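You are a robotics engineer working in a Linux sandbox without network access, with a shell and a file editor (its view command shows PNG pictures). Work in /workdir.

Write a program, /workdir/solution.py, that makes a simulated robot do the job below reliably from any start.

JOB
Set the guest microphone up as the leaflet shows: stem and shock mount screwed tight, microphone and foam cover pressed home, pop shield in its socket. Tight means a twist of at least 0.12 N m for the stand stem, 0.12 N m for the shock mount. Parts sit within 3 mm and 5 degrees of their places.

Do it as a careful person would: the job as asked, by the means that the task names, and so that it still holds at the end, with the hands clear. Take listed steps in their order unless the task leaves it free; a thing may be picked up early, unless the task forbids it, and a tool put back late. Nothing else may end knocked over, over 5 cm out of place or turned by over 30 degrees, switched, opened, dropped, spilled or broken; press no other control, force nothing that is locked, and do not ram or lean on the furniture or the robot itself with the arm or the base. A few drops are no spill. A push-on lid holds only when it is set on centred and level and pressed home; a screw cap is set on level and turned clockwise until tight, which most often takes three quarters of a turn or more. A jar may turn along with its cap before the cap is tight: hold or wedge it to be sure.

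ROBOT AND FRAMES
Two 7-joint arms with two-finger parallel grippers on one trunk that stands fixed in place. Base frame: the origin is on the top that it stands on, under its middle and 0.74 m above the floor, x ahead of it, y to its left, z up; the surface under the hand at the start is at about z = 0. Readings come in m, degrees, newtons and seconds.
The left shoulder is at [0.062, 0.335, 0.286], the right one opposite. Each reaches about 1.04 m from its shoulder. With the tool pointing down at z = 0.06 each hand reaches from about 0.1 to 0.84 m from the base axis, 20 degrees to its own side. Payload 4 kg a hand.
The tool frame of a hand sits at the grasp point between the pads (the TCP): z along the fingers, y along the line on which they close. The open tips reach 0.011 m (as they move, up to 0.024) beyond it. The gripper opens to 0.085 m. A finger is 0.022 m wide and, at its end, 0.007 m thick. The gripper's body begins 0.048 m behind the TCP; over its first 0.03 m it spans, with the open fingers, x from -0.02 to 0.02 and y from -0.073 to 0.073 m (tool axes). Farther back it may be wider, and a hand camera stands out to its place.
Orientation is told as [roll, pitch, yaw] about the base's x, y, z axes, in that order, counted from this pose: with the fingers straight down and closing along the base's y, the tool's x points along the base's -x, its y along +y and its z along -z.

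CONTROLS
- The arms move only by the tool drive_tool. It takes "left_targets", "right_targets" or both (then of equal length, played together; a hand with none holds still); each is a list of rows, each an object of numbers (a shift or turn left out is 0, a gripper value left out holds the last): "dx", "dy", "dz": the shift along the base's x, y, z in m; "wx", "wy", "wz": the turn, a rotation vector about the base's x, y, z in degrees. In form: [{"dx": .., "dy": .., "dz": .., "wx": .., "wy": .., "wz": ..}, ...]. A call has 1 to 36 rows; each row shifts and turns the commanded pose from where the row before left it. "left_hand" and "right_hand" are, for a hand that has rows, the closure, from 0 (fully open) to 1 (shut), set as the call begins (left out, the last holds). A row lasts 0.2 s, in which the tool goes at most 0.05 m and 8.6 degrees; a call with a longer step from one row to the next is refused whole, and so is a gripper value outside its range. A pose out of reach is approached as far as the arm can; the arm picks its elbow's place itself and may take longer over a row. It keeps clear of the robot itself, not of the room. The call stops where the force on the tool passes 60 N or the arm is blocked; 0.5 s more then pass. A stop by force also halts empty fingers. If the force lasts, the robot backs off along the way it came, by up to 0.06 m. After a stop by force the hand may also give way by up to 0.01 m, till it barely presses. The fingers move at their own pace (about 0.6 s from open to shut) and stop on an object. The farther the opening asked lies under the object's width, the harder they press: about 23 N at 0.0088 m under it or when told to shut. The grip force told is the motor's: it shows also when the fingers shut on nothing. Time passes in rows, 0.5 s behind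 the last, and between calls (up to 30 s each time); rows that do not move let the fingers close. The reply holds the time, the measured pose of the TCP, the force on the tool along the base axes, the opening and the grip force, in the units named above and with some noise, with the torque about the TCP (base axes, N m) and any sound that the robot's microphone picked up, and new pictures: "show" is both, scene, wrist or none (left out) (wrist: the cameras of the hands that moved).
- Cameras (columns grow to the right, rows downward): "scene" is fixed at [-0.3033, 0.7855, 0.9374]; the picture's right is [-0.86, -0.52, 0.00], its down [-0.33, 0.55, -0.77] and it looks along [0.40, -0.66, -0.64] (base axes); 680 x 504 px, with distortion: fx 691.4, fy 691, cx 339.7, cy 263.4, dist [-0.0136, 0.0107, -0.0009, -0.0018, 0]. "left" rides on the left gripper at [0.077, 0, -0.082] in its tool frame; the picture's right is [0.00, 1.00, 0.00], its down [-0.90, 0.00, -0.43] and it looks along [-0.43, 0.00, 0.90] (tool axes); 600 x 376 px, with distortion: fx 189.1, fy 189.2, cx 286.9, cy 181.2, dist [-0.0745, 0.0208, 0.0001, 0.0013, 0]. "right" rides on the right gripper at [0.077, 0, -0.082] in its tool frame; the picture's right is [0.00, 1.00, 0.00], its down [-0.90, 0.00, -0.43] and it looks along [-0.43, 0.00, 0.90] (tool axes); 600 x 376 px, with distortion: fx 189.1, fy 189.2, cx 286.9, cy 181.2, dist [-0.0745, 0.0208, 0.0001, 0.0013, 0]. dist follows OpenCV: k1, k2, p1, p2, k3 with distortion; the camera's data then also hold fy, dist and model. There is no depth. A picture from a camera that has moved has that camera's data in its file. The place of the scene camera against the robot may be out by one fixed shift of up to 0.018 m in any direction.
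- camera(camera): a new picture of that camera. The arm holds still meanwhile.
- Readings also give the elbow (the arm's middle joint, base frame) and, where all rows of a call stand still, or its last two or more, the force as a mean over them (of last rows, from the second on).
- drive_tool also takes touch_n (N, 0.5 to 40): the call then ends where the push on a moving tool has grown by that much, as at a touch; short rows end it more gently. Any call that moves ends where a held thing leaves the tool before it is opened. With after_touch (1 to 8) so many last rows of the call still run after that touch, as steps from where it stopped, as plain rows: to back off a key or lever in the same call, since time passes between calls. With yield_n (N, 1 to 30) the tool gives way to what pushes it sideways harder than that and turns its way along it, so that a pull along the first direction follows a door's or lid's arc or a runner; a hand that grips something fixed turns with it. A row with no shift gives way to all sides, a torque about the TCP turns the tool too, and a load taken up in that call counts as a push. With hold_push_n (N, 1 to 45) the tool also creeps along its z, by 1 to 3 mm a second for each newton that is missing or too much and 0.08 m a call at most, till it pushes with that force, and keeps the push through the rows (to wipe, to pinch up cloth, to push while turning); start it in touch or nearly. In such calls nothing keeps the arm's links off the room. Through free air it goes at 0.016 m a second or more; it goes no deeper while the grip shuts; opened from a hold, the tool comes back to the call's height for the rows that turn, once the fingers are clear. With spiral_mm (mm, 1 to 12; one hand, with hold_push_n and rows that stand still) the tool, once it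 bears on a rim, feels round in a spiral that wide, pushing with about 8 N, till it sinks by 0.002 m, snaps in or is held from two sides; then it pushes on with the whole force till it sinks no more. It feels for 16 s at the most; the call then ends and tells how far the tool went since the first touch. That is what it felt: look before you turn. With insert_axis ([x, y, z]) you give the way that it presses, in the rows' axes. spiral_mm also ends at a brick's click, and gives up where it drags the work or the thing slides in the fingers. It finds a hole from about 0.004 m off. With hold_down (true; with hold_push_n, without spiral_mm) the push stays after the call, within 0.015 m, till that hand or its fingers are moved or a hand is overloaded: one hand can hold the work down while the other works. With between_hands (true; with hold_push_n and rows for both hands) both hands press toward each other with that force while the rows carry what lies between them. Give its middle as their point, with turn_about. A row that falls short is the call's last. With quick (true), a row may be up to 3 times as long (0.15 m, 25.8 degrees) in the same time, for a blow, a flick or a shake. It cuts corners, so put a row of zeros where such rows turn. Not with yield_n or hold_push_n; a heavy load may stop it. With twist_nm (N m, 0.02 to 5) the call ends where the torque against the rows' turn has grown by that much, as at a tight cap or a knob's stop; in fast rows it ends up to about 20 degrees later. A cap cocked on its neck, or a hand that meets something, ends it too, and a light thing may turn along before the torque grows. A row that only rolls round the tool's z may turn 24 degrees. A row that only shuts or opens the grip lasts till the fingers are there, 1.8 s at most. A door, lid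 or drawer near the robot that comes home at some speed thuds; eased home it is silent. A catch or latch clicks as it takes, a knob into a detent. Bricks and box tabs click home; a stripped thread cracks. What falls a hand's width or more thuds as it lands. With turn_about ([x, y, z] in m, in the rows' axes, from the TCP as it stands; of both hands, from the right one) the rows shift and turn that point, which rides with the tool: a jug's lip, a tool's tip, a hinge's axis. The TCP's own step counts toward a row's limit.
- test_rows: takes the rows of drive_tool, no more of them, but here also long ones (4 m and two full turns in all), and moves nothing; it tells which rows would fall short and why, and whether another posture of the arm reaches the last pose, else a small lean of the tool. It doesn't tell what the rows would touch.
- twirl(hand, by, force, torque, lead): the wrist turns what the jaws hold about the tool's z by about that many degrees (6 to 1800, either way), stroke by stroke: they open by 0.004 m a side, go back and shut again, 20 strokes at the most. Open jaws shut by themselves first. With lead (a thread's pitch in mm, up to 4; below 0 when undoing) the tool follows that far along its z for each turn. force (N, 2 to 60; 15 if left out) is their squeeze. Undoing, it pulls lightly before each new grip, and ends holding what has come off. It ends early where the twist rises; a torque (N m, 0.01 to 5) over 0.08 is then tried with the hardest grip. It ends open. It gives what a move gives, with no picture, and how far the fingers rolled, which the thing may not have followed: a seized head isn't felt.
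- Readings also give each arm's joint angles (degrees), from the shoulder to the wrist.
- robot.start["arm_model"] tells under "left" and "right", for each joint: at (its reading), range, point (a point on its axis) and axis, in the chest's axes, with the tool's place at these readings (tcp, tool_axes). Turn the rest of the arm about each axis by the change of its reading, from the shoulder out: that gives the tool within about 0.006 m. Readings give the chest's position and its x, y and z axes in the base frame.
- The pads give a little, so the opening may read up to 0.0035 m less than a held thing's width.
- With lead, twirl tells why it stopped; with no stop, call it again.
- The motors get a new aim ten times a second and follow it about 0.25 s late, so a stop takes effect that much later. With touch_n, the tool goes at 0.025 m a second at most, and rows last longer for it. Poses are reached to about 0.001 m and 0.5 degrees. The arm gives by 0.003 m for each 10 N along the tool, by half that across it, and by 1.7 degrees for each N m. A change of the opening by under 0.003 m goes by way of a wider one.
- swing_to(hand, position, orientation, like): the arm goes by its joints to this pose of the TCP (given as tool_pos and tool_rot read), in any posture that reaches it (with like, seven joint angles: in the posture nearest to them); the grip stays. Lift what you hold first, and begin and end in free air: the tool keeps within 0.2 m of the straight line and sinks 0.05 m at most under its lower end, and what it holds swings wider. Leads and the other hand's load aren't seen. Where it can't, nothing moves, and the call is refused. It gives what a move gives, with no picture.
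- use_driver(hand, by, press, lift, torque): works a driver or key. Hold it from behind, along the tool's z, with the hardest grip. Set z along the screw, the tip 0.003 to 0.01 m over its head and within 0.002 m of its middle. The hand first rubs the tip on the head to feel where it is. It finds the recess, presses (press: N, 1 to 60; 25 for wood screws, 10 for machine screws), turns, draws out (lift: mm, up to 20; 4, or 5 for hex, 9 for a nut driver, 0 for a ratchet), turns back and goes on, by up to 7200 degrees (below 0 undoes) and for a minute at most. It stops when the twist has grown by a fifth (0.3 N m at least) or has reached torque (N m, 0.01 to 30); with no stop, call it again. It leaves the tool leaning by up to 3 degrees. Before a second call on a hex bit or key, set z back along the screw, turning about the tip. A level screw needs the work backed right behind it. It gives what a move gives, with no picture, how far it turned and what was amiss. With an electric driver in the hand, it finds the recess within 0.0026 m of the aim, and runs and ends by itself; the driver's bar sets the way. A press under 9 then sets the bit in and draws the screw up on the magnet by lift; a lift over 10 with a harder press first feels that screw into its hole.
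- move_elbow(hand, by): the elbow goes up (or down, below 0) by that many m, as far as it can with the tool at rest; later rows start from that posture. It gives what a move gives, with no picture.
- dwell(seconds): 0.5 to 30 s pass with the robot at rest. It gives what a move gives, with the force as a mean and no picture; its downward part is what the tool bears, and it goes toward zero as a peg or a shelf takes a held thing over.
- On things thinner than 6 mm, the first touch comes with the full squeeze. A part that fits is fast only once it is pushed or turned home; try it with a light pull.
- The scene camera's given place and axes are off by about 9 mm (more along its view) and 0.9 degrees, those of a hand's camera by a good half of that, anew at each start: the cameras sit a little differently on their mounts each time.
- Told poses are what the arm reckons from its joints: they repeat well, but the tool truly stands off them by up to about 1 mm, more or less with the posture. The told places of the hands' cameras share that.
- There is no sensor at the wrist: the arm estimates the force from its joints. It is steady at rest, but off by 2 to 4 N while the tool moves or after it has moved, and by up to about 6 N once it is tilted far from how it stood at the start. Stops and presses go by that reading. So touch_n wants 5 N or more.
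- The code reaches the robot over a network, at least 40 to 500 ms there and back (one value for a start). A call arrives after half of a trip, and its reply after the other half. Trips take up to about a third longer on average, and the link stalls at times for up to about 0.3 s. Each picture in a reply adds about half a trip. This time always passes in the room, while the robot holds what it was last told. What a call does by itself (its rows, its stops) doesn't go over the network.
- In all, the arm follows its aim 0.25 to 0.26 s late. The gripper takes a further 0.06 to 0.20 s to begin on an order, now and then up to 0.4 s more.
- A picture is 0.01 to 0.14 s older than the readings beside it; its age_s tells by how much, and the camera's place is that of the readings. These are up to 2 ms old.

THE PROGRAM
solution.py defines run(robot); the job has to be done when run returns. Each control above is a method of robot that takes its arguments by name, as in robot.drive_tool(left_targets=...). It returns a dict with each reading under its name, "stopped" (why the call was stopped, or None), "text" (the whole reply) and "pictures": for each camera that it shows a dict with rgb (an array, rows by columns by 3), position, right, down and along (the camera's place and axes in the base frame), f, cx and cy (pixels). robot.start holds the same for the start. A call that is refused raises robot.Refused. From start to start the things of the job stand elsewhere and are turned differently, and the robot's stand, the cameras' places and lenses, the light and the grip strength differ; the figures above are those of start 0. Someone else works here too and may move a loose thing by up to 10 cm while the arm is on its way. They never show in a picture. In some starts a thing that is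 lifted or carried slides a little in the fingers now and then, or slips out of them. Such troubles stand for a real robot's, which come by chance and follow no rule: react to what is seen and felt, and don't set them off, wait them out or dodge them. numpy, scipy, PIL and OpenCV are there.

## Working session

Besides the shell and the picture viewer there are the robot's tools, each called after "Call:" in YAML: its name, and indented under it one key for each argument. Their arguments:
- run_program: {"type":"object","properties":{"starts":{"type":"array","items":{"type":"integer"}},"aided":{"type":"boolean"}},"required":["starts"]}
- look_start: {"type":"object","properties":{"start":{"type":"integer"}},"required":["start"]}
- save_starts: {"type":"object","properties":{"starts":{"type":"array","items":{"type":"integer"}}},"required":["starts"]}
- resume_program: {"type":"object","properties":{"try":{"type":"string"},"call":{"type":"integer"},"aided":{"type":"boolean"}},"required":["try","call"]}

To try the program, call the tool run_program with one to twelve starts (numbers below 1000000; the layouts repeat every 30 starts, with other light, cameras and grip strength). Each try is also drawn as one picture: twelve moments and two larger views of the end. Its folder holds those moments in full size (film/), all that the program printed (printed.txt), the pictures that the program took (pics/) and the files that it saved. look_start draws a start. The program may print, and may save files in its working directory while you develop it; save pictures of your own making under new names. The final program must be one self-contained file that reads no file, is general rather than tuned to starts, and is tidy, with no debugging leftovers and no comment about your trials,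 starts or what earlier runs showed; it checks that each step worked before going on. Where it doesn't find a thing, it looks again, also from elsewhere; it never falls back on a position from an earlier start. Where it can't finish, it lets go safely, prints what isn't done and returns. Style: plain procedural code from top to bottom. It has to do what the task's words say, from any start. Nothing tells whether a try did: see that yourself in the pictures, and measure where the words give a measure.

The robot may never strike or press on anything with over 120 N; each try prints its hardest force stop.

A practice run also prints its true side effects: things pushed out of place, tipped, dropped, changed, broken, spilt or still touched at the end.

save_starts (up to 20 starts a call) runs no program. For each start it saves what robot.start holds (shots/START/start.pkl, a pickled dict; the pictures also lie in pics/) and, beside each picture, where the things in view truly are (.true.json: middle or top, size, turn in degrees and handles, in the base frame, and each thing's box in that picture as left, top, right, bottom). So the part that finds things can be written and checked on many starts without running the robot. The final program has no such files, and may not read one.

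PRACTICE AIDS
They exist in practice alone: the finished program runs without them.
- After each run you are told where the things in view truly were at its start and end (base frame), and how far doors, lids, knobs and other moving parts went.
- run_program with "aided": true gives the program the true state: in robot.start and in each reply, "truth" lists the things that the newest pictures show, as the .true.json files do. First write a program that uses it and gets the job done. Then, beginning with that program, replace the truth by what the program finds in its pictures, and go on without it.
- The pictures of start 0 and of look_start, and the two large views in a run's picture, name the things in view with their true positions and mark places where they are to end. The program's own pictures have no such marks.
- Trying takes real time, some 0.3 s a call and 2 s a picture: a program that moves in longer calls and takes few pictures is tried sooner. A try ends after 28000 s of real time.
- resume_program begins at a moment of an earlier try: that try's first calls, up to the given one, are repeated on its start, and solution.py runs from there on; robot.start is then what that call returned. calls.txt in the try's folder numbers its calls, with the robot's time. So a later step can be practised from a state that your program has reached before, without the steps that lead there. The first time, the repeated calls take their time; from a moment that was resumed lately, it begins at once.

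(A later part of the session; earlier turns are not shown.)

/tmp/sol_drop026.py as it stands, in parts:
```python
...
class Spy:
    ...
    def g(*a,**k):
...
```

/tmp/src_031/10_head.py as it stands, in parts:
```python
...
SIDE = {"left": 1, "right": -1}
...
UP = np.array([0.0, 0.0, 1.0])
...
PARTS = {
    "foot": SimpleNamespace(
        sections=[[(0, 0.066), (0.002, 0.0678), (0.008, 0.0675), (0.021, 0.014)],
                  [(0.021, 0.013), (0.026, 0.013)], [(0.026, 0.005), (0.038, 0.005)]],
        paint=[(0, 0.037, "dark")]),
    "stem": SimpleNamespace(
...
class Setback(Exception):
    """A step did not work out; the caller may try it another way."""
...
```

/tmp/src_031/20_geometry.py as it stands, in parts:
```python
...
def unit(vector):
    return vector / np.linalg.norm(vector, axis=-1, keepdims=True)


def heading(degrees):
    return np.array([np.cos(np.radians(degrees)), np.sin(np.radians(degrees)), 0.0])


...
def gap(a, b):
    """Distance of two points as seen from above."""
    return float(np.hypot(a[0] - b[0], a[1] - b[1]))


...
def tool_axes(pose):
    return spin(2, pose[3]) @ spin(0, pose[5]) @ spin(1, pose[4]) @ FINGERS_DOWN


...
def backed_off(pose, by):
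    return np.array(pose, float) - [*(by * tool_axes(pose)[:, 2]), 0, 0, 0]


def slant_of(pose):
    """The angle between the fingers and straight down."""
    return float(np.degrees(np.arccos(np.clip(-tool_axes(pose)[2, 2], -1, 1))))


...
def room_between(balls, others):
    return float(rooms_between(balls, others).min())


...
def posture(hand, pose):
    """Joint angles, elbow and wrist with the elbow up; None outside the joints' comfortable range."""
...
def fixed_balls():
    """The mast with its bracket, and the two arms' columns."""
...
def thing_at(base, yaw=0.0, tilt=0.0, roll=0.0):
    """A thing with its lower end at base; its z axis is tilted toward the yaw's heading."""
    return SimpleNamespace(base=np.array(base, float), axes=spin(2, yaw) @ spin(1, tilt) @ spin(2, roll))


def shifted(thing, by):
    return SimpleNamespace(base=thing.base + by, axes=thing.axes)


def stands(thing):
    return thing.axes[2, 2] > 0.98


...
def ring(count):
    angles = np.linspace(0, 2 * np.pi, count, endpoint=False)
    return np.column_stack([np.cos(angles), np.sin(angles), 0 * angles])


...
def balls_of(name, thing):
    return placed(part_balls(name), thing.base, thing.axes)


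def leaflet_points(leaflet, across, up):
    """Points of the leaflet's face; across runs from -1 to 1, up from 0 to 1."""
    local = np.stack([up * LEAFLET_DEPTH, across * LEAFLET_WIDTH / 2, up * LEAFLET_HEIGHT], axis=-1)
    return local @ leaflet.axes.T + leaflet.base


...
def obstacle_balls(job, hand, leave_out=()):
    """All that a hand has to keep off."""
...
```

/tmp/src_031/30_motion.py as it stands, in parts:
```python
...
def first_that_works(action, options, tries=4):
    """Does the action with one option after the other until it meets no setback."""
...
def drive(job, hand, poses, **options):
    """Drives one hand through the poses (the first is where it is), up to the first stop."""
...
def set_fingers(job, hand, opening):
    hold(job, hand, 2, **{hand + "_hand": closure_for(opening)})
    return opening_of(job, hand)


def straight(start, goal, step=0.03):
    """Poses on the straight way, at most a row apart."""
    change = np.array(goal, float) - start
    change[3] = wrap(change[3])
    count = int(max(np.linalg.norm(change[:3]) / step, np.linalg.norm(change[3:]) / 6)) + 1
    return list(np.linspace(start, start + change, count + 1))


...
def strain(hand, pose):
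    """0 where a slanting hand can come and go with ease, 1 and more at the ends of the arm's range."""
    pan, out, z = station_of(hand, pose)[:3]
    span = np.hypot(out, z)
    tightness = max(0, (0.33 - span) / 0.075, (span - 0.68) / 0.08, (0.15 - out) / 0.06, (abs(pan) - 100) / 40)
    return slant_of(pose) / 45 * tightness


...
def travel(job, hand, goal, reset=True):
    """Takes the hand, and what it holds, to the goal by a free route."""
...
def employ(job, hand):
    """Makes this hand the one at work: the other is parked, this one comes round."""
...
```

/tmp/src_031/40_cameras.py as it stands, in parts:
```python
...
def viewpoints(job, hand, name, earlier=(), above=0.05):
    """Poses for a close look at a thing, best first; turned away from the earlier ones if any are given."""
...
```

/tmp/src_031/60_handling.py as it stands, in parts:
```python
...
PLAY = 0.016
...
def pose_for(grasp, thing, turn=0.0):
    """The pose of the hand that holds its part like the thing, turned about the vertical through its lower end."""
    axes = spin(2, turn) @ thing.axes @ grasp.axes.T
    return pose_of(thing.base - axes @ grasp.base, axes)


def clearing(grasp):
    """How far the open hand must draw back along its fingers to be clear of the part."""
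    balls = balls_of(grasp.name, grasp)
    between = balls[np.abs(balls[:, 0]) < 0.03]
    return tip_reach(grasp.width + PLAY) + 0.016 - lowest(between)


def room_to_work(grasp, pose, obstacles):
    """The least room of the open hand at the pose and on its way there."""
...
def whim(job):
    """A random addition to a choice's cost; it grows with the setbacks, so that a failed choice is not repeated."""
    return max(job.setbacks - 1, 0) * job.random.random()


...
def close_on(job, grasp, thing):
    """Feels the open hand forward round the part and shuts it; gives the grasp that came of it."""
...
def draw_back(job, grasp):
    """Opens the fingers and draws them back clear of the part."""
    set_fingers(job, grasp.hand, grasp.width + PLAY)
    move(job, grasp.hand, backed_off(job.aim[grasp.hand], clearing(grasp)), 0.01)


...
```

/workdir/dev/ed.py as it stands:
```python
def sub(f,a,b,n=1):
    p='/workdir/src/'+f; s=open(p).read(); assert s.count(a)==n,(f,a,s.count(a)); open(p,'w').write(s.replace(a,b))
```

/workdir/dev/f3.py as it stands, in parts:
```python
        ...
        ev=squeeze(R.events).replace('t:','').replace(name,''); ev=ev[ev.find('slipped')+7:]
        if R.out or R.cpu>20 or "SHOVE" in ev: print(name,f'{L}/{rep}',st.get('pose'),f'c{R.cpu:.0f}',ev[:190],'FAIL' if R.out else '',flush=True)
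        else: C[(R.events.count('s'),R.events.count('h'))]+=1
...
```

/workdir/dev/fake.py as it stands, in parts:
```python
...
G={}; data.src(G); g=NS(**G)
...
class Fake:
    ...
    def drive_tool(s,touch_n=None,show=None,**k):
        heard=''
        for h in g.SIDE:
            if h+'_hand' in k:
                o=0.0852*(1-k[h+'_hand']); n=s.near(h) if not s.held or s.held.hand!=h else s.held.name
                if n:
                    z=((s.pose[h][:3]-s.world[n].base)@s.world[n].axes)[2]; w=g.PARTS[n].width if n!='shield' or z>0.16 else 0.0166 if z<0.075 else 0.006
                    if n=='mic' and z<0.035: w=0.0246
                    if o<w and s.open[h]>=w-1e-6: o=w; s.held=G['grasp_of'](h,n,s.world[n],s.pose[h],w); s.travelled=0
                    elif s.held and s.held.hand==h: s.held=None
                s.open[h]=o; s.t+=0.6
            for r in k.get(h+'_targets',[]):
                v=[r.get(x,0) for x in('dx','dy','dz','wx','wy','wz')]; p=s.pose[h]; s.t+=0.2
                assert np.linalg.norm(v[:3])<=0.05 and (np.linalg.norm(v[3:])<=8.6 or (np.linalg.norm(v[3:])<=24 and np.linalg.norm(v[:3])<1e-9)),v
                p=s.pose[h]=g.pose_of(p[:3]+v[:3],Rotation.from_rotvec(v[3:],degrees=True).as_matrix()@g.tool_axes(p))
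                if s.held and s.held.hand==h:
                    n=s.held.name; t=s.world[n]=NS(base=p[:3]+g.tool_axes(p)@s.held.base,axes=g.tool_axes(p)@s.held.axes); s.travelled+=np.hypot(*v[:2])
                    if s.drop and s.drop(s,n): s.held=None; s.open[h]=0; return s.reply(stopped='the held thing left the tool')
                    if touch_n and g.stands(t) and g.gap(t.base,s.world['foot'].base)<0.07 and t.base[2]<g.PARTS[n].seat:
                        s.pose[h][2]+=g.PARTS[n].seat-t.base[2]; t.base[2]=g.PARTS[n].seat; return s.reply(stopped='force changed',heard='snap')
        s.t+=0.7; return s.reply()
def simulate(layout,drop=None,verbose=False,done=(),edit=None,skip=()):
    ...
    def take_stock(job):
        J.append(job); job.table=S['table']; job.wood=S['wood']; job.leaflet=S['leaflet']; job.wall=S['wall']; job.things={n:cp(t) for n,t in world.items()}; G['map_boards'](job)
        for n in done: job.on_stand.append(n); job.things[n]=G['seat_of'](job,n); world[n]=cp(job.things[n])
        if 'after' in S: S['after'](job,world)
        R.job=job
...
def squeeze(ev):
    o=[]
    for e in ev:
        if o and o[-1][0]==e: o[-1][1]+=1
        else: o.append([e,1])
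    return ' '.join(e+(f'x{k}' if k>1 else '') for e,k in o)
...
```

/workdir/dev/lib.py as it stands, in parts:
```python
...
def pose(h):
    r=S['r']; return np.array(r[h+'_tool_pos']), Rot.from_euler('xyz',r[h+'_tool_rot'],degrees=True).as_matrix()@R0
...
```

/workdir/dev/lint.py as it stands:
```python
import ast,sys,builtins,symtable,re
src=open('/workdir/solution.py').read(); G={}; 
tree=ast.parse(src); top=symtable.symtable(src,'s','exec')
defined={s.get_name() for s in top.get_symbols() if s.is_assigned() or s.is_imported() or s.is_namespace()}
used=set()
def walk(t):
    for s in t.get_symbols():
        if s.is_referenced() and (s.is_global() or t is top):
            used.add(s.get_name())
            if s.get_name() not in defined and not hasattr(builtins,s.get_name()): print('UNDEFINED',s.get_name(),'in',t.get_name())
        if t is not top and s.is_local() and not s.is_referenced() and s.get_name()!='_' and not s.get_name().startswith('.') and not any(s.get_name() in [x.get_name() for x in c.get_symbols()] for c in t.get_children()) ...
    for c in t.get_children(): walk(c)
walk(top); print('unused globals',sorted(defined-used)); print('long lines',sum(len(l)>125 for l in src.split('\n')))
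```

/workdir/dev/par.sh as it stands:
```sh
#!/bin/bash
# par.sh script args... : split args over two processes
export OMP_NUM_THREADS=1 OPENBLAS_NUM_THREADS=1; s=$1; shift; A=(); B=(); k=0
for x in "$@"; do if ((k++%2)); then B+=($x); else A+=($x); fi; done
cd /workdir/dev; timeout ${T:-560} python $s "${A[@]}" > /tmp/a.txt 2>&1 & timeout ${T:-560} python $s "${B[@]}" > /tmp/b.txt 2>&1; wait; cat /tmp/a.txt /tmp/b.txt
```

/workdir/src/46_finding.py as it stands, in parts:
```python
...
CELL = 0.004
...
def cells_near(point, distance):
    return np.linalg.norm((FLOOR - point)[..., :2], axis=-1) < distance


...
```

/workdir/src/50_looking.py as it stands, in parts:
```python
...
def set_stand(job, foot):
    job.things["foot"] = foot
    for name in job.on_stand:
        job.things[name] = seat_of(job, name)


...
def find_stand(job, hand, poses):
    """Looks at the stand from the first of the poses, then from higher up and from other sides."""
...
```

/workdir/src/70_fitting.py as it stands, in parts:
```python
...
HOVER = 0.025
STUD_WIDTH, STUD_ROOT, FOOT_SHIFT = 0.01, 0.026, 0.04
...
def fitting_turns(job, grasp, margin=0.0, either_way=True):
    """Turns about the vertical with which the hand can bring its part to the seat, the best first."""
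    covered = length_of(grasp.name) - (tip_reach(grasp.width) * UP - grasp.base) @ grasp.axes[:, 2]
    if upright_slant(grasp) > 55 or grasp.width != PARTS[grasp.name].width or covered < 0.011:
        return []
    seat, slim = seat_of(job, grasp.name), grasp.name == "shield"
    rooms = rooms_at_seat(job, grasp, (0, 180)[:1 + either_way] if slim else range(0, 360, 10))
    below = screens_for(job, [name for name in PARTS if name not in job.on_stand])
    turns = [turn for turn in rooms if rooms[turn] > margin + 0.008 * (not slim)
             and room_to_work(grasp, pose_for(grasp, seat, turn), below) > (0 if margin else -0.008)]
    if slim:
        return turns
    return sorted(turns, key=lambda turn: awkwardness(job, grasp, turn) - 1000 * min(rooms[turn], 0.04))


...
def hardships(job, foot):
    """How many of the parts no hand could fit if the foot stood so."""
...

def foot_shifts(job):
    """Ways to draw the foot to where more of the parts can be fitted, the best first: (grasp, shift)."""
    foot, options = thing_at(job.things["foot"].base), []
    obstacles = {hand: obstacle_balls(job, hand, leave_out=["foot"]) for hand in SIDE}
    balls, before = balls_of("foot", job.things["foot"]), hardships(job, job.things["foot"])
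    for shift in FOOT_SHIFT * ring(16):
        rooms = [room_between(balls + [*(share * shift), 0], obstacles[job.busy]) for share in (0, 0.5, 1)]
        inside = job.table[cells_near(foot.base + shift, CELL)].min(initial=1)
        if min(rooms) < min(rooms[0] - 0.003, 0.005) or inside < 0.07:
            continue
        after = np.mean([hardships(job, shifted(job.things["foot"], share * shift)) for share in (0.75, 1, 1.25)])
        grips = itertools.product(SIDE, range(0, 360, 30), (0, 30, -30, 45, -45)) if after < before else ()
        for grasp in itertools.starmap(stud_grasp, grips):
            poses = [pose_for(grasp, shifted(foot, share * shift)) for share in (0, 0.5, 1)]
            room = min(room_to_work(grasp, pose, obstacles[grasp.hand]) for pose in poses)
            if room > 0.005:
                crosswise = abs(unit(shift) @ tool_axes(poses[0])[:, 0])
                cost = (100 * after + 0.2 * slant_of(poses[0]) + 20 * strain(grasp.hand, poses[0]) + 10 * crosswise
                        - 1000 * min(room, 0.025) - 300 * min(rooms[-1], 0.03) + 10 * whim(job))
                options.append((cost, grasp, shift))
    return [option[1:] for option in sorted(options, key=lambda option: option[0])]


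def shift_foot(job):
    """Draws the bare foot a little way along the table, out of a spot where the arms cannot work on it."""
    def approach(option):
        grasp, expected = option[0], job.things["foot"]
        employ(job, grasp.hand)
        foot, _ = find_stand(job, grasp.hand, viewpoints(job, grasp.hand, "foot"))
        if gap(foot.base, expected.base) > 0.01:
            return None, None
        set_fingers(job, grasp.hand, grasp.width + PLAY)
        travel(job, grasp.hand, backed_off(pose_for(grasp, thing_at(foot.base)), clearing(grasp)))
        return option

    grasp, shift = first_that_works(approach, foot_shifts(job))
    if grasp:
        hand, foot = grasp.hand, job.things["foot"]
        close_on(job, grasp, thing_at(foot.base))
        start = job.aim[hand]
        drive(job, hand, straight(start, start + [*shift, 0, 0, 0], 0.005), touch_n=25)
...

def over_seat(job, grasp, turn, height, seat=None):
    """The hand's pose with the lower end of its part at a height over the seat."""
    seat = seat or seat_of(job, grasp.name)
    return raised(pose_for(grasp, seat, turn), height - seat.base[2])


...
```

```bash
cd /workdir/dev; python - <<'EOF'
s=open('fake.py').read()
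s=s.replace("""                if n:
                    z=(""","""                if not n and o<0.005 and np.linalg.norm(s.pose[h][:3]-s.world['foot'].base-0.045*g.UP)<0.025: n='foot'
                if n=='foot':
                    if o<0.01: o=0.01; s.held=G['grasp_of'](h,n,s.world[n],s.pose[h],0.01); s.travelled=0; s.events.append(f'FOOT{h[0].upper()}{g.slant_of(s.pose[h]):.0f}')
                    else: s.held=None; s.events.append(str(s.world[n].base[:2].round(2).tolist()))
                elif n:
                    z=(""")
s=s.replace("if touch_n and g.stands(t)","if touch_n and n!='foot' and g.stands(t)")
open('fake.py','w').write(s)
EOF
cat > q3.py <<'EOF'
from fake import *
C=[(15,.209,.349),(15,.21,.31),(15,.19,.29),(15,.18,.26),(15,.24,.36),(15,.19,.35),(1,.25,-.31),(1,.25,-.37),(4,.2,-.27),(4,.21,-.3),(4,.18,-.22),(4,.26,-.37),(9,.11,.19),(9,.03,.21),(9,.15,.21),(9,-.04,.16),(12,.1,.19),(13,.15,-.21),(13,.16,-.24),(13,.18,-.26),(13,.11,-.21),(13,.21,-.31),(16,.17,-.25),(16,.2,-.3),(17,.13,-.2),(17,.07,-.19),(24,.14,-.2),(24,.15,-.25),(24,.19,-.28)]
for k in map(int,sys.argv[1:]):
    L,x,y=C[k]
    def edit(world,S): world['foot'].base=np.array([x,y,0.])
    R=simulate(L,edit=edit); print(k,C[k],f'c{R.cpu:.0f}',squeeze(R.events).replace('t:','')[:200],*R.out,flush=True)
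EOF
T=400 ./par.sh q3.py $(seq 0 28) | sort -n
```

```text
                                                         ~~~~~~~~~^^^^^^^^^^
                                                         ~~~~~~~~~^^^^^^^^^^
                                              ~~~~~~~~~~~^^^^^
                                              ~~~~~~~~~~~^^^^^
         ~~~~~~~~^^^
         ~~~~~~~~^^^
    R=simulate(L,edit=edit); print(k,C[k],f'c{R.cpu:.0f}',squeeze(R.events).replace('t:','')[:200],*R.out,flush=True)
    R=simulate(L,edit=edit); print(k,C[k],f'c{R.cpu:.0f}',squeeze(R.events).replace('t:','')[:200],*R.out,flush=True)
    grasp, shift = first_that_works(approach, foot_shifts(job))
    grasp, shift = first_that_works(approach, foot_shifts(job))
    install(job, to_do[0])
    install(job, to_do[0])
    r=G['orig'][n](job,*a,**k)
    r=G['orig'][n](job,*a,**k)
    rooms = [room_between(balls + [*(share * shift), 0], obstacles[job.busy]) for share in (0, 0.5, 1)]
    rooms = [room_between(balls + [*(share * shift), 0], obstacles[job.busy]) for share in (0, 0.5, 1)]
    shift_foot(job)
    shift_foot(job)
    try: G['run'](R)
    try: G['run'](R)
    ~~~~~~~^^^^^^^^^^^^^^^
    ~~~~~~~^^^^^^^^^^^^^^^
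    ~~~~~~~~~~^^^^^
    ~~~~~~~~~~^^^^^
  File "/workdir/dev/fake.py", line 101, in simulate
  File "/workdir/dev/fake.py", line 101, in simulate
  File "/workdir/dev/fake.py", line 89, in f
  File "/workdir/dev/fake.py", line 89, in f
  File "/workdir/dev/q3.py", line 6, in <module>
  File "/workdir/dev/q3.py", line 6, in <module>
  File "/workdir/src/70_fitting.py", line 103, in shift_foot
  File "/workdir/src/70_fitting.py", line 103, in shift_foot
  File "/workdir/src/70_fitting.py", line 332, in install
  File "/workdir/src/70_fitting.py", line 332, in install
  File "/workdir/src/70_fitting.py", line 406, in run
  File "/workdir/src/70_fitting.py", line 406, in run
  File "/workdir/src/70_fitting.py", line 74, in foot_shifts
  File "/workdir/src/70_fitting.py", line 74, in foot_shifts
KeyError: None
KeyError: None
Traceback (most recent call last):
Traceback (most recent call last):
```

```bash
cd /workdir/dev; python - <<'EOF'
s=open('/workdir/src/70_fitting.py').read()
a=s.index('def foot_shifts(job):'); b=s.index('def over_seat(')
new='''def foot_shifts(job):
    """Ways to draw the foot to where more of the parts can be fitted, the best first: (grasp, shift)."""
    foot, options = job.things["foot"], []
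    obstacles = {hand: obstacle_balls(job, hand, leave_out=["foot"]) for hand in SIDE}
    around, before = np.vstack(list(obstacles.values())), hardships(job, foot)
    for shift in FOOT_SHIFT * ring(16):
        rooms = [room_between(balls_of("foot", shifted(foot, share * shift)), around) for share in (0, 0.5, 1)]
        inside = job.table[cells_near(foot.base + shift, CELL)].min(initial=1)
        if min(rooms) < min(rooms[0] - 0.003, 0.005) or inside < 0.05:
            continue
        after = np.mean([hardships(job, shifted(foot, share * shift)) for share in (0.75, 1, 1.25, 2)])
        grips = itertools.product(SIDE, range(0, 360, 30), (0, 30, -30, 45, -45)) if after < before else ()
        for grasp in itertools.starmap(stud_grasp, grips):
            poses = [pose_for(grasp, thing_at(foot.base + share * shift)) for share in (0, 0.5, 1)]
            room = min(room_to_work(grasp, pose, obstacles[grasp.hand]) for pose in poses)
            if room > 0.005:
                crosswise = abs(unit(shift) @ np.cross(UP, tool_axes(poses[0])[:, 1]))
                cost = (100 * after + 0.2 * slant_of(poses[0]) + 20 * strain(grasp.hand, poses[0]) + 10 * crosswise
                        - 1000 * min(room, 0.025) - 300 * min(rooms[-1], 0.03) + 10 * whim(job))
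                options.append((cost, grasp, shift))
    return [option[1:] for option in sorted(options, key=lambda option: option[0])]


def shift_foot(job):
    """Draws the bare foot a little way along the table, out of a spot where the arms cannot work on it."""
    expected = job.things["foot"]

    def approach(option):
        grasp = option[0]
        employ(job, grasp.hand)
        foot, _ = find_stand(job, grasp.hand, viewpoints(job, grasp.hand, "foot"))
        if gap(foot.base, expected.base) > 0.01:
            raise Setback("the stand keeps moving")
        set_fingers(job, grasp.hand, grasp.width + PLAY)
        travel(job, grasp.hand, backed_off(pose_for(grasp, thing_at(foot.base)), clearing(grasp)))
        return option

    grasp, shift = first_that_works(approach, foot_shifts(job))
    hand, foot = grasp.hand, job.things["foot"]
    close_on(job, grasp, thing_at(foot.base))
    start = job.aim[hand]
    drive(job, hand, straight(start, start + [*shift, 0, 0, 0], 0.005), touch_n=25)
    set_stand(job, shifted(foot, (job.aim[hand] - start)[:3] * [1, 1, 0]))
    draw_back(job, grasp)
    find_stand(job, hand, viewpoints(job, hand, "foot"))


'''
open('/workdir/src/70_fitting.py','w').write(s[:a]+new+s[b:])
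EOF
T=500 ./par.sh q3.py $(seq 0 28) | sort -n
```

```text
0 (15, 0.209, 0.349) c18 FOOTL30 [0.22, 0.31] stemL15/15 mountL15/15 micL15/15 foamR15/15 shieldL0/0
1 (15, 0.21, 0.31) c16 FOOTR30 [0.25, 0.29] stemL15/15 mountL15/15 micL15/15 foamR15/15 shieldL0/0
2 (15, 0.19, 0.29) c18 FOOTR30 [0.23, 0.31] stemL15/15 mountL15/15 micL15/15 foamR15/15 shieldL0/0
3 (15, 0.18, 0.26) c14 FOOTR30 [0.22, 0.28] stemL15/15 mountL15/15 micL15/15 foamR15/15 shieldL0/0
4 (15, 0.24, 0.36) c12 FOOTR0 [0.24, 0.32] stemL15/15 mountL15/15 micL15/15 foamR15/15 shieldL0/0
5 (15, 0.19, 0.35) c14 FOOTL45 [0.23, 0.33] stemL15/15 mountL15/15 micL15/15 foamR15/15 shieldL0/0
6 (1, 0.25, -0.31) c4 stemR15/15 mountL0/0 micL15/15 foamR0/0 shieldR45/45
7 (1, 0.25, -0.37) c18 FOOTR30 [0.25, -0.33] stemR15/15 mountL0/0 micL15/15 foamR0/0 shieldR45/45
8 (4, 0.2, -0.27) c16 FOOTL30 [0.24, -0.29] stemL0/0 mountR15/15 micR0/0 foamL0/0 shieldR0/0
9 (4, 0.21, -0.3) c19 FOOTL0 [0.25, -0.3] stemL0/0 mountR15/15 micR0/0 foamL0/0 !travel:no free way for the lex3 s foamL0/0 !travel:no free way for the lex4 s foamL0/0 !travel:no free way for the lex6 s foamL0/0 !travel:no Not done: foam, shield (no free way for the left hand).
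10 (4, 0.18, -0.22) c14 FOOTL0 [0.22, -0.2] stemL0/0 mountR15/15 micR0/0 foamL0/0 shieldR30/30
11 (4, 0.26, -0.37) c17 FOOTL30 [0.3, -0.37] stemR0/0 mountR0/0 micR0/0 foamL15/15 !travel:no free way for the lex6 s foamR0/0 shieldR0/0
12 (9, 0.11, 0.19) c18 FOOTR30 [0.11, 0.15] stemL15/15 mountL30/30 s mountR0/0 micR0/0 foamR0/0 shieldL45/45
13 (9, 0.03, 0.21) c15 FOOTR30 [0.01, 0.17] stemL15/15 mountL30/30 s mountR0/0 micR0/0 foamR0/0 shieldL15/15
14 (9, 0.15, 0.21) c15 FOOTR30 [0.17, 0.17] stemL15/15 mountL30/30 s mountR0/0 micR0/0 foamR0/0 shieldL45/45
15 (9, -0.04, 0.16) c13 FOOTR30 [0.0, 0.16] stemL15/15 mountL30/30 s mountR0/0 micR0/0 foamR0/0 shieldR0/0
16 (12, 0.1, 0.19) c11 FOOTR30 [0.1, 0.15] stemR0/0 mountR15/15 micL0/0 foamL0/0 shieldL0/0
17 (13, 0.15, -0.21) c14 FOOTL30 [0.15, -0.17] stemL0/0 mountL0/0 micL15/15 foamR0/0 shieldR0/0
18 (13, 0.16, -0.24) c13 FOOTL30 [0.18, -0.2] stemL0/0 mountL0/0 micL15/15 foamR0/0 shieldR0/0
19 (13, 0.18, -0.26) c12 FOOTL30 [0.22, -0.28] stemL0/0 mountL0/0 micL15/15 foamR0/0 shieldR0/0
20 (13, 0.11, -0.21) c11 FOOTL30 [0.11, -0.17] stemL0/0 mountL0/0 micL15/15 foamR0/0 shieldR0/0
21 (13, 0.21, -0.31) c9 FOOTL0 [0.23, -0.27] stemL0/0 mountL0/0 micL15/15 foamR0/0 shieldR0/0
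22 (16, 0.17, -0.25) c11 FOOTR45 [0.21, -0.25] stemR15/15 mountL0/0 micR0/0 foamL15/15 shieldR0/0
23 (16, 0.2, -0.3) c9 FOOTL30 [0.22, -0.26] stemR15/15 mountL0/0 micR0/0 foamL15/15 shieldR0/0
24 (17, 0.13, -0.2) c11 FOOTL30 [0.13, -0.16] stemR15/15 mountL0/0 micL0/0 foamL15/15 shieldR0/0
25 (17, 0.07, -0.19) c12 FOOTL30 [0.07, -0.15] stemR15/15 mountL0/0 micL0/0 foamL15/15 shieldR0/0
26 (24, 0.14, -0.2) c14 FOOTL30 [0.14, -0.16] stemL0/0 mountR15/15 micR0/0 foamL0/0 shieldR0/0
27 (24, 0.15, -0.25) c11 FOOTL30 [0.18, -0.22] stemL15/15 mountR15/15 micR0/0 foamR15/15 shieldR0/0
28 (24, 0.19, -0.28) c7 FOOTL30 [0.21, -0.24] stemL0/0 mountR15/15 micR0/0 foamR15/15 shieldR0/0
```

```bash
cd /workdir/dev; python - <<'EOF'
from ed import sub
sub('70_fitting.py','''             and room_to_work(grasp, pose_for(grasp, seat, turn), below) > (0 if margin else -0.008)]''',
'''             and room_to_work(grasp, pose_for(grasp, seat, turn), below) > (0 if margin else -0.008)
             and posture(grasp.hand, over_seat(job, grasp, turn, PARTS[grasp.name].rim + HOVER + margin))]''')
EOF
T=300 ./par.sh fake.py $(seq 0 29) | sort -n | sed 's/t://g' | cut -c1-150; T=200 ./par.sh q3.py 9 11
cat > q9.py <<'EOF'
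from fake import *
import os
# one loose thing moved by up to 10 cm before the start
from collections import Counter; C=Counter()
for k in map(int,sys.argv[1:]):
    rng=np.random.default_rng(k); L=k%30; st={}
    def edit(world,S):
        n=rng.choice(os.environ.get('P','foot').split()); job=NS(things=dict(world),wood=S['wood']); G['map_boards'](job)
        lf=g.leaflet_points(S['leaflet'],*np.meshgrid(np.linspace(-1,1,18),np.linspace(0,1,14))).reshape(-1,3)*[1,1,0]
        obs=np.vstack([g.fixed_balls(),job.boards[:0] if world[n].base[2]>0.005 else job.boards,np.c_[lf,np.full(len(lf),0.015)]]+[g.balls_of(o,t) for o,t in world.items() if o!=n])
        for _ in range(100):
            t=g.shifted(world[n],rng.uniform(0.05,0.1)*g.heading(rng.uniform(0,360)))
            if world[n].base[2]>0.005: break
            if g.room_between(g.balls_of(n,t),obs)>0.008 and S['table'][g.cells_near(t.base,0.004)].min()>0.06: world[n]=t; st['p']=(str(n),t.base[:2].round(2).tolist()); break
    R=simulate(L,edit=edit); ev=squeeze(R.events).replace('t:','')
    if R.out or '!' in ev: print(k,L,st,f'c{R.cpu:.0f}',ev[:230],*R.out,flush=True)
    C['fail' if R.out else 'foot' if 'FOOT' in ev else 'ok']+=1
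print(C)
EOF
```

```text
0 t586 cpu4 stemR0/0 mountR0/0 micL15/15 foamL15/15 shieldR0/0
1 t578 cpu4 stemR0/0 mountR0/0 micL15/15 foamR0/0 shieldR0/0
2 t497 cpu6 stemR0/0 mountR0/0 micR0/0 foamR0/0 shieldR0/0
3 t551 cpu4 stemR0/0 mountR0/0 micL15/15 foamL0/0 shieldR0/0
4 t593 cpu4 stemL0/0 mountR0/0 micR0/0 foamL0/0 shieldR0/0
5 t594 cpu5 stemR45/45 s stemR0/0 mountR15/15 micR15/15 foamR0/0 shieldR0/0
6 t551 cpu5 stemR0/0 mountR15/15 micR45/45 s micR0/0 foamR0/0 shieldR0/0
7 t543 cpu4 stemL15/15 mountL0/0 micL15/15 foamL0/0 shieldR0/0
8 t567 cpu4 stemR0/0 mountR0/0 micL15/15 foamL0/0 shieldR0/0
9 t775 cpu6 stemL15/15 mountL30/30 s mountR0/0 micR0/0 foamR0/0 shieldL30/30
10 t541 cpu4 stemL0/0 mountR0/0 micR0/0 foamR0/0 shieldL0/0
11 t602 cpu7 stemR0/0 mountR0/0 micL45/45 s micL0/0 foamL0/0 shieldR0/0
12 t542 cpu4 stemR0/0 mountR15/15 micL0/0 foamL0/0 shieldL0/0
13 t545 cpu4 stemL0/0 mountL0/0 micL15/15 foamR0/0 shieldR0/0
14 t570 cpu4 stemR15/15 mountR0/0 micL0/0 foamL0/0 shieldR0/0
15 t709 cpu4 stemL15/15 mountL15/15 micL15/15 foamR15/15 shieldL0/0
16 t631 cpu4 stemR15/15 mountL0/0 micR0/0 foamL0/0 shieldR0/0
17 t584 cpu4 stemR15/15 mountL0/0 micL0/0 foamL15/15 shieldR0/0
18 t593 cpu5 stemR0/0 mountR0/0 micL15/15 foamL0/0 shieldR0/0
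19 t517 cpu4 stemL0/0 mountL0/0 micL0/0 foamL15/15 shieldR0/0
20 t602 cpu4 stemL0/0 mountR15/15 micL15/15 foamL0/0 shieldR0/0
21 t562 cpu4 stemR0/0 mountR0/0 micL15/15 foamR0/0 shieldR0/0
22 t578 cpu4 stemL0/0 mountR0/0 micR0/0 foamR0/0 shieldL15/15
23 t622 cpu4 stemR0/0 mountL45/45 s mountL0/0 micL0/0 foamR0/0 shieldR0/0
24 t615 cpu4 stemL0/0 mountR0/0 micR0/0 foamL0/0 shieldR0/0
25 t588 cpu4 stemL0/0 mountL0/0 micR0/0 foamL0/0 shieldR0/0
26 t717 cpu7 stemR15/105 s stemR45/45 s stemR0/0 mountR15/105 s mountR45/45 s mountR0/0 micR0/0 foamL15/15 shieldR0/0
27 t576 cpu4 stemL0/0 mountR15/15 micL0/0 foamL15/15 shieldL0/0
28 t562 cpu4 stemR0/0 mountL15/15 micL0/0 foamL0/0 shieldL0/0
29 t557 cpu4 stemR0/0 mountR0/0 micL15/15 foamL0/0 shieldR0/0
9 (4, 0.21, -0.3) c16 FOOTL0 [0.25, -0.3] stemL0/0 mountR15/15 micR0/0 foamL15/15 shieldR0/0
11 (4, 0.26, -0.37) c17 FOOTL30 [0.3, -0.37] stemR0/0 mountR0/0 micR0/0 foamR15/15 shieldR0/0
```

```bash
cd /workdir/dev; T=500 ./par.sh q9.py $(seq 0 119)
```

```text
102 12 {'p': ('foot', [0.1, 0.07])} c11 stemR0/0 mountR15/15 micL0/0 foamL0/0 shieldL0/0 !travel:no free way for the lex3 s !set_down:no way to do it within !travel:no free way for the lex3 s !set_down:no way to do it within !travel:no free way for the lex3 s !set_down: Not done: shield (no free way for the left hand).
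Counter({'ok': 58, 'foot': 1, 'fail': 1})
Counter({'ok': 59, 'foot': 1})
```

```bash
cd /workdir && ls && ls src dev && wc -l src/*.py && python dev/lint.py | grep -v 'unused local'; awk 'length>120{print FILENAME": "FNR}' src/*.py
```

```text
dev
layouts.txt
pics
runs
shots
solution.py
src
start0
dev:
__pycache__
build.py
cal.pkl
cal.py
cam.py
col.pkl
col.py
d1.py
d2.py
d3.py
d4.py
data.py
drop.py
ed.py
f1.py
f2.py
f3.py
f4.py
f5.py
fake.py
feet.pkl
h1.py
h2.py
h3.py
h4.py
h5.py
h6.py
held.pkl
hook.py
kin.py
lg.sh
lib.py
lint.py
mkstocks.py
mont.py
new_old.py
p1.py
p2.py
p3.py
par.sh
pk.py
q1.py
q2.py
q3.py
q4.py
q5.py
q6.py
q7.py
q8.py
q9.py
r1.py
r2.py
r3.py
r4.py
r5.py
r6.py
rp.py
s1.py
s2.py
s3.py
s4.py
seg.sh
shape.py
shape2.py
stocks.pkl
sum.sh
t1.py
t2.py
t3.py
t4.py
trace.py
tri.py
truth.py
v1.py
v2.py
v3.py
v4.py
v5.py
v6.py
y1.py
y2.py
y3.py
y4.py

src:
10_head.py
20_geometry.py
30_motion.py
40_cameras.py
44_outlines.py
46_finding.py
50_looking.py
60_handling.py
70_fitting.py
    96 src/10_head.py
   250 src/20_geometry.py
   342 src/30_motion.py
   125 src/40_cameras.py
   147 src/44_outlines.py
   407 src/46_finding.py
   207 src/50_looking.py
   405 src/60_handling.py
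   419 src/70_fitting.py
  2398 total
unused globals ['run']
long lines 0
```

```bash
cd /workdir && diff -r /tmp/src_031 src -x __pycache__ ; cat dev/build.py; cat dev/sum.sh
```

```text
diff -r -x __pycache__ /tmp/src_031/46_finding.py src/46_finding.py
131c131
<     Only an exact search tells a part on a board from one on the table.
---
>     Only an exact search tells a part on a board from one on the table, or finds the shield on a shifted block.
133a134
>     boards = cv2.dilate(job.wood, np.ones((17, 17), np.uint8)) > 0
135c136
<         grounds.append((BOARD_TOP, cv2.dilate(job.wood, np.ones((17, 17), np.uint8)) > 0))
---
>         grounds.append((BOARD_TOP, boards))
139c140
<         for level, cells in [(BOARD_TOP + 0.001, job.wood > 0.012)] if (name, tilt) == ("shield", 0) else grounds:
---
>         for level, cells in [(BOARD_TOP + 0.001, boards | exact)] if (name, tilt) == ("shield", 0) else grounds:
161a163,171
> def stripiness(sights, name, thing):
>     """How well a lying part's outline also fits one length ahead and behind, as it does on a stripe or a gap."""
>     if abs(thing.axes[2, 2]) > 0.5 or not sights:
>         return 0.0
>     shifts = np.outer([-1, 1], length_of(name) * thing.axes[:, 2])
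>     hits, seen = np.sum([contrast(view, mask, name, thing, shifts) for view, mask in sights], axis=(0, 2))
>     return max(hits / (seen + 0.3) - 0.1, 0.0)
> 
> 
181c191
<     enough = max(0.5 * promise.max(), 0.08)
---
>     enough = max(0.4 * promise.max(), 0.08)
184,185c194,195
<     best, best_score = None, 0.0
<     for _ in range(8):
---
>     finds = [(None, 0.0)]
>     for _ in range(8 + 32 // len(options)):
194c204
<         shifts, shape = shifts.reshape(-1, 3), shifts.shape[:2]
---
>         shifts, shape, fits = shifts.reshape(-1, 3), shifts.shape[:2], []
203,205c213,216
<             if scores.max() > best_score:
<                 best, best_score = shifted(thing, shifts[scores.argmax()]), scores.max()
<     return best, best_score
---
>             fits.append((shifted(thing, shifts[scores.argmax()]), scores.max()))
>         thing, score = max(fits, key=lambda fit: fit[1])
>         finds.append((thing, score - stripiness(sights, name, thing)))
>     return max(finds, key=lambda find: find[1])
242c253
<     return np.mean(fit.match) * np.sqrt(hit[0] / (shows[0] + 0.05))
---
>     return np.mean(fit.match) * np.sqrt(max(hit[0] / (shows[0] + 0.05) - stripiness([(view, mask)], name, fit), 0))
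254c265
<     propped = fits[-1].quality > fits[0].quality + 0.1 and lowest(balls_of(name, fits[-1])) > -0.003
---
>     propped = fits[-1].quality > fits[0].quality + 0.1 and -0.003 < lowest(balls_of(name, fits[-1])) < 0.016
diff -r -x __pycache__ /tmp/src_031/50_looking.py src/50_looking.py
31c31,32
<         job.things[name] = max(found, key=lambda guess: guess[1] + 0.06 * stands(guess[0]))[0]
---
>         lead = 0.2 if name == "shield" else 0.06
>         job.things[name] = max(found, key=lambda guess: guess[1] + lead * stands(guess[0]))[0]
185,186c186,190
<     """Finds a loose part exactly: where it was, else wherever a survey shows its like. Gives the close view of it."""
<     view = close_look(job, name) if name in job.things else None
---
>     """Finds a loose part exactly: where it was, else wherever a survey shows its like. Gives the close view of it.
> 
>     A find that keeps coming to nothing may be false, and is checked against a survey too.
>     """
>     view = close_look(job, name) if name in job.things and job.setbacks % 5 != 4 else None
191c195,196
<     job.things.pop(name, None)
---
>     map_wood(job, overview)
>     last_known = {name: job.things.pop(name)} if name in job.things else {}
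196a202
>             job.things.update(last_known)
diff -r -x __pycache__ /tmp/src_031/70_fitting.py src/70_fitting.py
5a6
> STUD_WIDTH, STUD_ROOT, FOOT_SHIFT = 0.01, 0.026, 0.04
32c33,34
<              and room_to_work(grasp, pose_for(grasp, seat, turn), below) > 0]
---
>              and room_to_work(grasp, pose_for(grasp, seat, turn), below) > (0 if margin else -0.008)
>              and posture(grasp.hand, over_seat(job, grasp, turn, PARTS[grasp.name].rim + HOVER + margin))]
49a52,115
> def hardships(job, foot):
>     """How many of the parts no hand could fit if the foot stood so."""
>     trial = SimpleNamespace(**dict(vars(job), things={"foot": foot}))
>     screwable = [any(strokes(trial, top_grasp(hand, name)) for hand in SIDE) for name in SCREWED]
>     pressable = [any(can_fit(trial, top_grasp(hand, name, lean=lean), margin=0.005)
>                      for lean in (0, 15, -15, 30, -30, 45, -45) for hand in SIDE) for name in ("mic", "foam", "shield")]
>     return (screwable + pressable).count(False)
> 
> 
> def stud_grasp(hand, yaw, lean):
>     """The foot pinched by its stud, with the fingers' lowest edge just over the stud's root."""
>     pose = np.array([0.0, 0.0, 0.0, yaw, lean, 0.0])
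>     corners = finger_corners(STUD_WIDTH)[:, :3] @ tool_axes(pose).T
>     pose[:3] = (STUD_ROOT + 0.0015) * UP - corners[corners[:, 2] < corners[:, 2].min() + 0.001].mean(axis=0)
>     return grasp_of(hand, "foot", thing_at([0, 0, 0]), pose, STUD_WIDTH)
> 
> 
> def foot_shifts(job):
>     """Ways to draw the foot to where more of the parts can be fitted, the best first: (grasp, shift)."""
>     foot, options = job.things["foot"], []
>     obstacles = {hand: obstacle_balls(job, hand, leave_out=["foot"]) for hand in SIDE}
>     around, before = np.vstack(list(obstacles.values())), hardships(job, foot)
>     for shift in FOOT_SHIFT * ring(16):
>         rooms = [room_between(balls_of("foot", shifted(foot, share * shift)), around) for share in (0, 0.5, 1)]
>         inside = job.table[cells_near(foot.base + shift, CELL)].min(initial=1)
>         if min(rooms) < min(rooms[0] - 0.003, 0.005) or inside < 0.05:
>             continue
>         after = np.mean([hardships(job, shifted(foot, share * shift)) for share in (0.75, 1, 1.25, 2)])
>         grips = itertools.product(SIDE, range(0, 360, 30), (0, 30, -30, 45, -45)) if after < before else ()
>         for grasp in itertools.starmap(stud_grasp, grips):
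>             poses = [pose_for(grasp, thing_at(foot.base + share * shift)) for share in (0, 0.5, 1)]
>             room = min(room_to_work(grasp, pose, obstacles[grasp.hand]) for pose in poses)
>             if room > 0.005:
>                 crosswise = abs(unit(shift) @ np.cross(UP, tool_axes(poses[0])[:, 1]))
>                 cost = (100 * after + 0.2 * slant_of(poses[0]) + 20 * strain(grasp.hand, poses[0]) + 10 * crosswise
>                         - 1000 * min(room, 0.025) - 300 * min(rooms[-1], 0.03) + 10 * whim(job))
>                 options.append((cost, grasp, shift))
>     return [option[1:] for option in sorted(options, key=lambda option: option[0])]
> 
> 
> def shift_foot(job):
>     """Draws the bare foot a little way along the table, out of a spot where the arms cannot work on it."""
>     expected = job.things["foot"]
> 
>     def approach(option):
>         grasp = option[0]
>         employ(job, grasp.hand)
>         foot, _ = find_stand(job, grasp.hand, viewpoints(job, grasp.hand, "foot"))
>         if gap(foot.base, expected.base) > 0.01:
>             raise Setback("the stand keeps moving")
>         set_fingers(job, grasp.hand, grasp.width + PLAY)
>         travel(job, grasp.hand, backed_off(pose_for(grasp, thing_at(foot.base)), clearing(grasp)))
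>         return option
> 
>     grasp, shift = first_that_works(approach, foot_shifts(job))
>     hand, foot = grasp.hand, job.things["foot"]
>     close_on(job, grasp, thing_at(foot.base))
>     start = job.aim[hand]
>     drive(job, hand, straight(start, start + [*shift, 0, 0, 0], 0.005), touch_n=25)
>     set_stand(job, shifted(foot, (job.aim[hand] - start)[:3] * [1, 1, 0]))
>     draw_back(job, grasp)
>     find_stand(job, hand, viewpoints(job, hand, "foot"))
> 
> 
262a329,334
>     for _ in range(3):
>         if not job.on_stand and hardships(job, job.things["foot"]):
>             if job.held:
>                 set_down(job)
>             with contextlib.suppress(Setback):
>                 shift_foot(job)
import sys,glob
parts=[open(f).read().rstrip('\n') for f in sorted(glob.glob('/workdir/src/*.py'))]
out='\n\n\n'.join(parts)+'\n'
if sys.argv[1]!='final':
    out+='\n\n'+open('/workdir/dev/hook.py').read()
    for f in sys.argv[2:]: out+='\n\n'+open('/workdir/dev/'+f).read()
    out+='\n\nrun=hooked(run)\n'
open('/workdir/solution.py','w').write(out); compile(out,'solution.py','exec'); print(len(out.split('\n')),'lines')
#!/bin/bash
for d in $(ls -d /workdir/runs/$1_* | sort -V); do echo -n "${d##*start}: "; grep -E '^!!|^> install|^>+ (set_down|hand_over|survey)|Traceback' $d/log.txt | sed -E 's/!! SETBACK in /!/; s/^> install //; s/^>+ //; s/ : /:/; s/the (left|right) arm did not get through: stopped in row [0-9]+ \([a-z]+ hand\)//; s/ out of the fingers//; s/\bthe //g' | cut -c1-60 | awk '$0!=p{if(p!="")printf "%s%s; ",p,(n>1?" x" n:""); n=0} {p=$0;n++} END{print p}' | cut -c1-${W:-420}; done
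```

```bash
cd /workdir && cp -r src /tmp/src_033 && python dev/build.py dev trace.py
```

```text
2513 lines
```

Call:
run_program:
  starts: [75,78,74]
  aided: true

```text
start 75: the program ran to its end; ended at 368 s after 119 calls; force stops 0; side effects: none; picture: runs/033_start75/film.png
truly, at the start (base frame, m): stand foot middle [0.239, 0.261, 0.019], turned -138.0 degrees; pop shield middle [0.118, -0.136, 0.128], turned -117.0 degrees; stand stem middle [0.534, 0.335, 0.036], turned 176.0 degrees; shock mount middle [0.395, 0.553, 0.024], turned 136.0 degrees; guest microphone middle [0.121, -0.083, 0.07], turned -32.0 degrees; foam cover middle [0.068, 0.193, 0.027], turned -66.0 degrees; microphone leaflet middle [0.506, 0.018, 0.133], turned -143.0 degrees; peg board middle [0.387, 0.433, 0.011], turned -110.0 degrees; parts block middle [0.141, -0.091, 0.019], turned -117.0 degrees
truly, at the end (base frame, m): stand foot middle [0.154, 0.287, 0.019], turned -141.0 degrees; pop shield middle [0.118, -0.136, 0.128], turned -117.0 degrees; stand stem middle [0.156, 0.288, 0.068], turned 126.0 degrees; shock mount middle [0.395, 0.553, 0.024], turned 136.0 degrees; guest microphone middle [0.121, -0.083, 0.07], turned -32.0 degrees; foam cover middle [0.068, 0.193, 0.027], turned -66.0 degrees
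Not done: stem, mount, mic, foam, shield (the stem is out of reach).

start 78: the program ran to its end; ended at 977 s after 340 calls; force stops 0; side effects: none; picture: runs/033_start78/film.png
truly, at the start (base frame, m): stand foot middle [0.195, -0.065, 0.019], turned 179.0 degrees; pop shield middle [0.215, -0.475, 0.128], turned -68.0 degrees; stand stem middle [0.254, 0.214, 0.048], turned 121.0 degrees; shock mount middle [0.101, 0.087, 0.024], turned 161.0 degrees; guest microphone middle [0.194, -0.43, 0.07], turned -89.0 degrees; foam cover middle [0.136, -0.2, 0.027], turned -72.0 degrees; microphone leaflet middle [0.481, -0.232, 0.133], turned -101.0 degrees; peg board middle [0.288, 0.215, 0.011], turned -69.0 degrees; parts block middle [0.197, -0.429, 0.019], turned -68.0 degrees
truly, at the end (base frame, m): stand foot middle [0.195, -0.065, 0.019], turned 179.0 degrees; pop shield middle [0.135, -0.063, 0.127], turned 179.0 degrees; stand stem middle [0.197, -0.065, 0.062], turned 169.0 degrees; shock mount middle [0.197, -0.065, 0.11], turned -150.0 degrees; guest microphone middle [0.197, -0.065, 0.164], turned 129.0 degrees; foam cover middle [0.197, -0.065, 0.209], turned -83.0 degrees; parts block middle [0.197, -0.429, 0.019], turned -68.0 degrees

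start 74: the program ran to its end; ended at 1009 s after 373 calls; force stops 0; side effects: none; picture: runs/033_start74/film.png
truly, at the start (base frame, m): stand foot middle [0.318, -0.12, 0.019], turned -123.0 degrees; pop shield middle [0.3, -0.536, 0.128], turned -78.0 degrees; stand stem middle [0.164, 0.268, 0.036], turned 93.0 degrees; shock mount middle [0.225, 0.038, 0.024], turned -110.0 degrees; guest microphone middle [0.148, -0.195, 0.058], turned -4.0 degrees; foam cover middle [0.319, -0.305, 0.027], turned 14.0 degrees; microphone leaflet middle [0.565, -0.027, 0.133], turned -102.0 degrees; parts block middle [0.289, -0.488, 0.019], turned -78.0 degrees; peg board middle [0.244, 0.19, 0.011], turned -90.0 degrees
truly, at the end (base frame, m): stand foot middle [0.317, -0.12, 0.019], turned -129.0 degrees; pop shield middle [0.28, -0.167, 0.127], turned -129.0 degrees; stand stem middle [0.319, -0.118, 0.062], turned 169.0 degrees; shock mount middle [0.319, -0.118, 0.11], turned -135.0 degrees; guest microphone middle [0.319, -0.118, 0.164], turned -43.0 degrees; foam cover middle [0.319, -0.118, 0.209], turned 16.0 degrees
```

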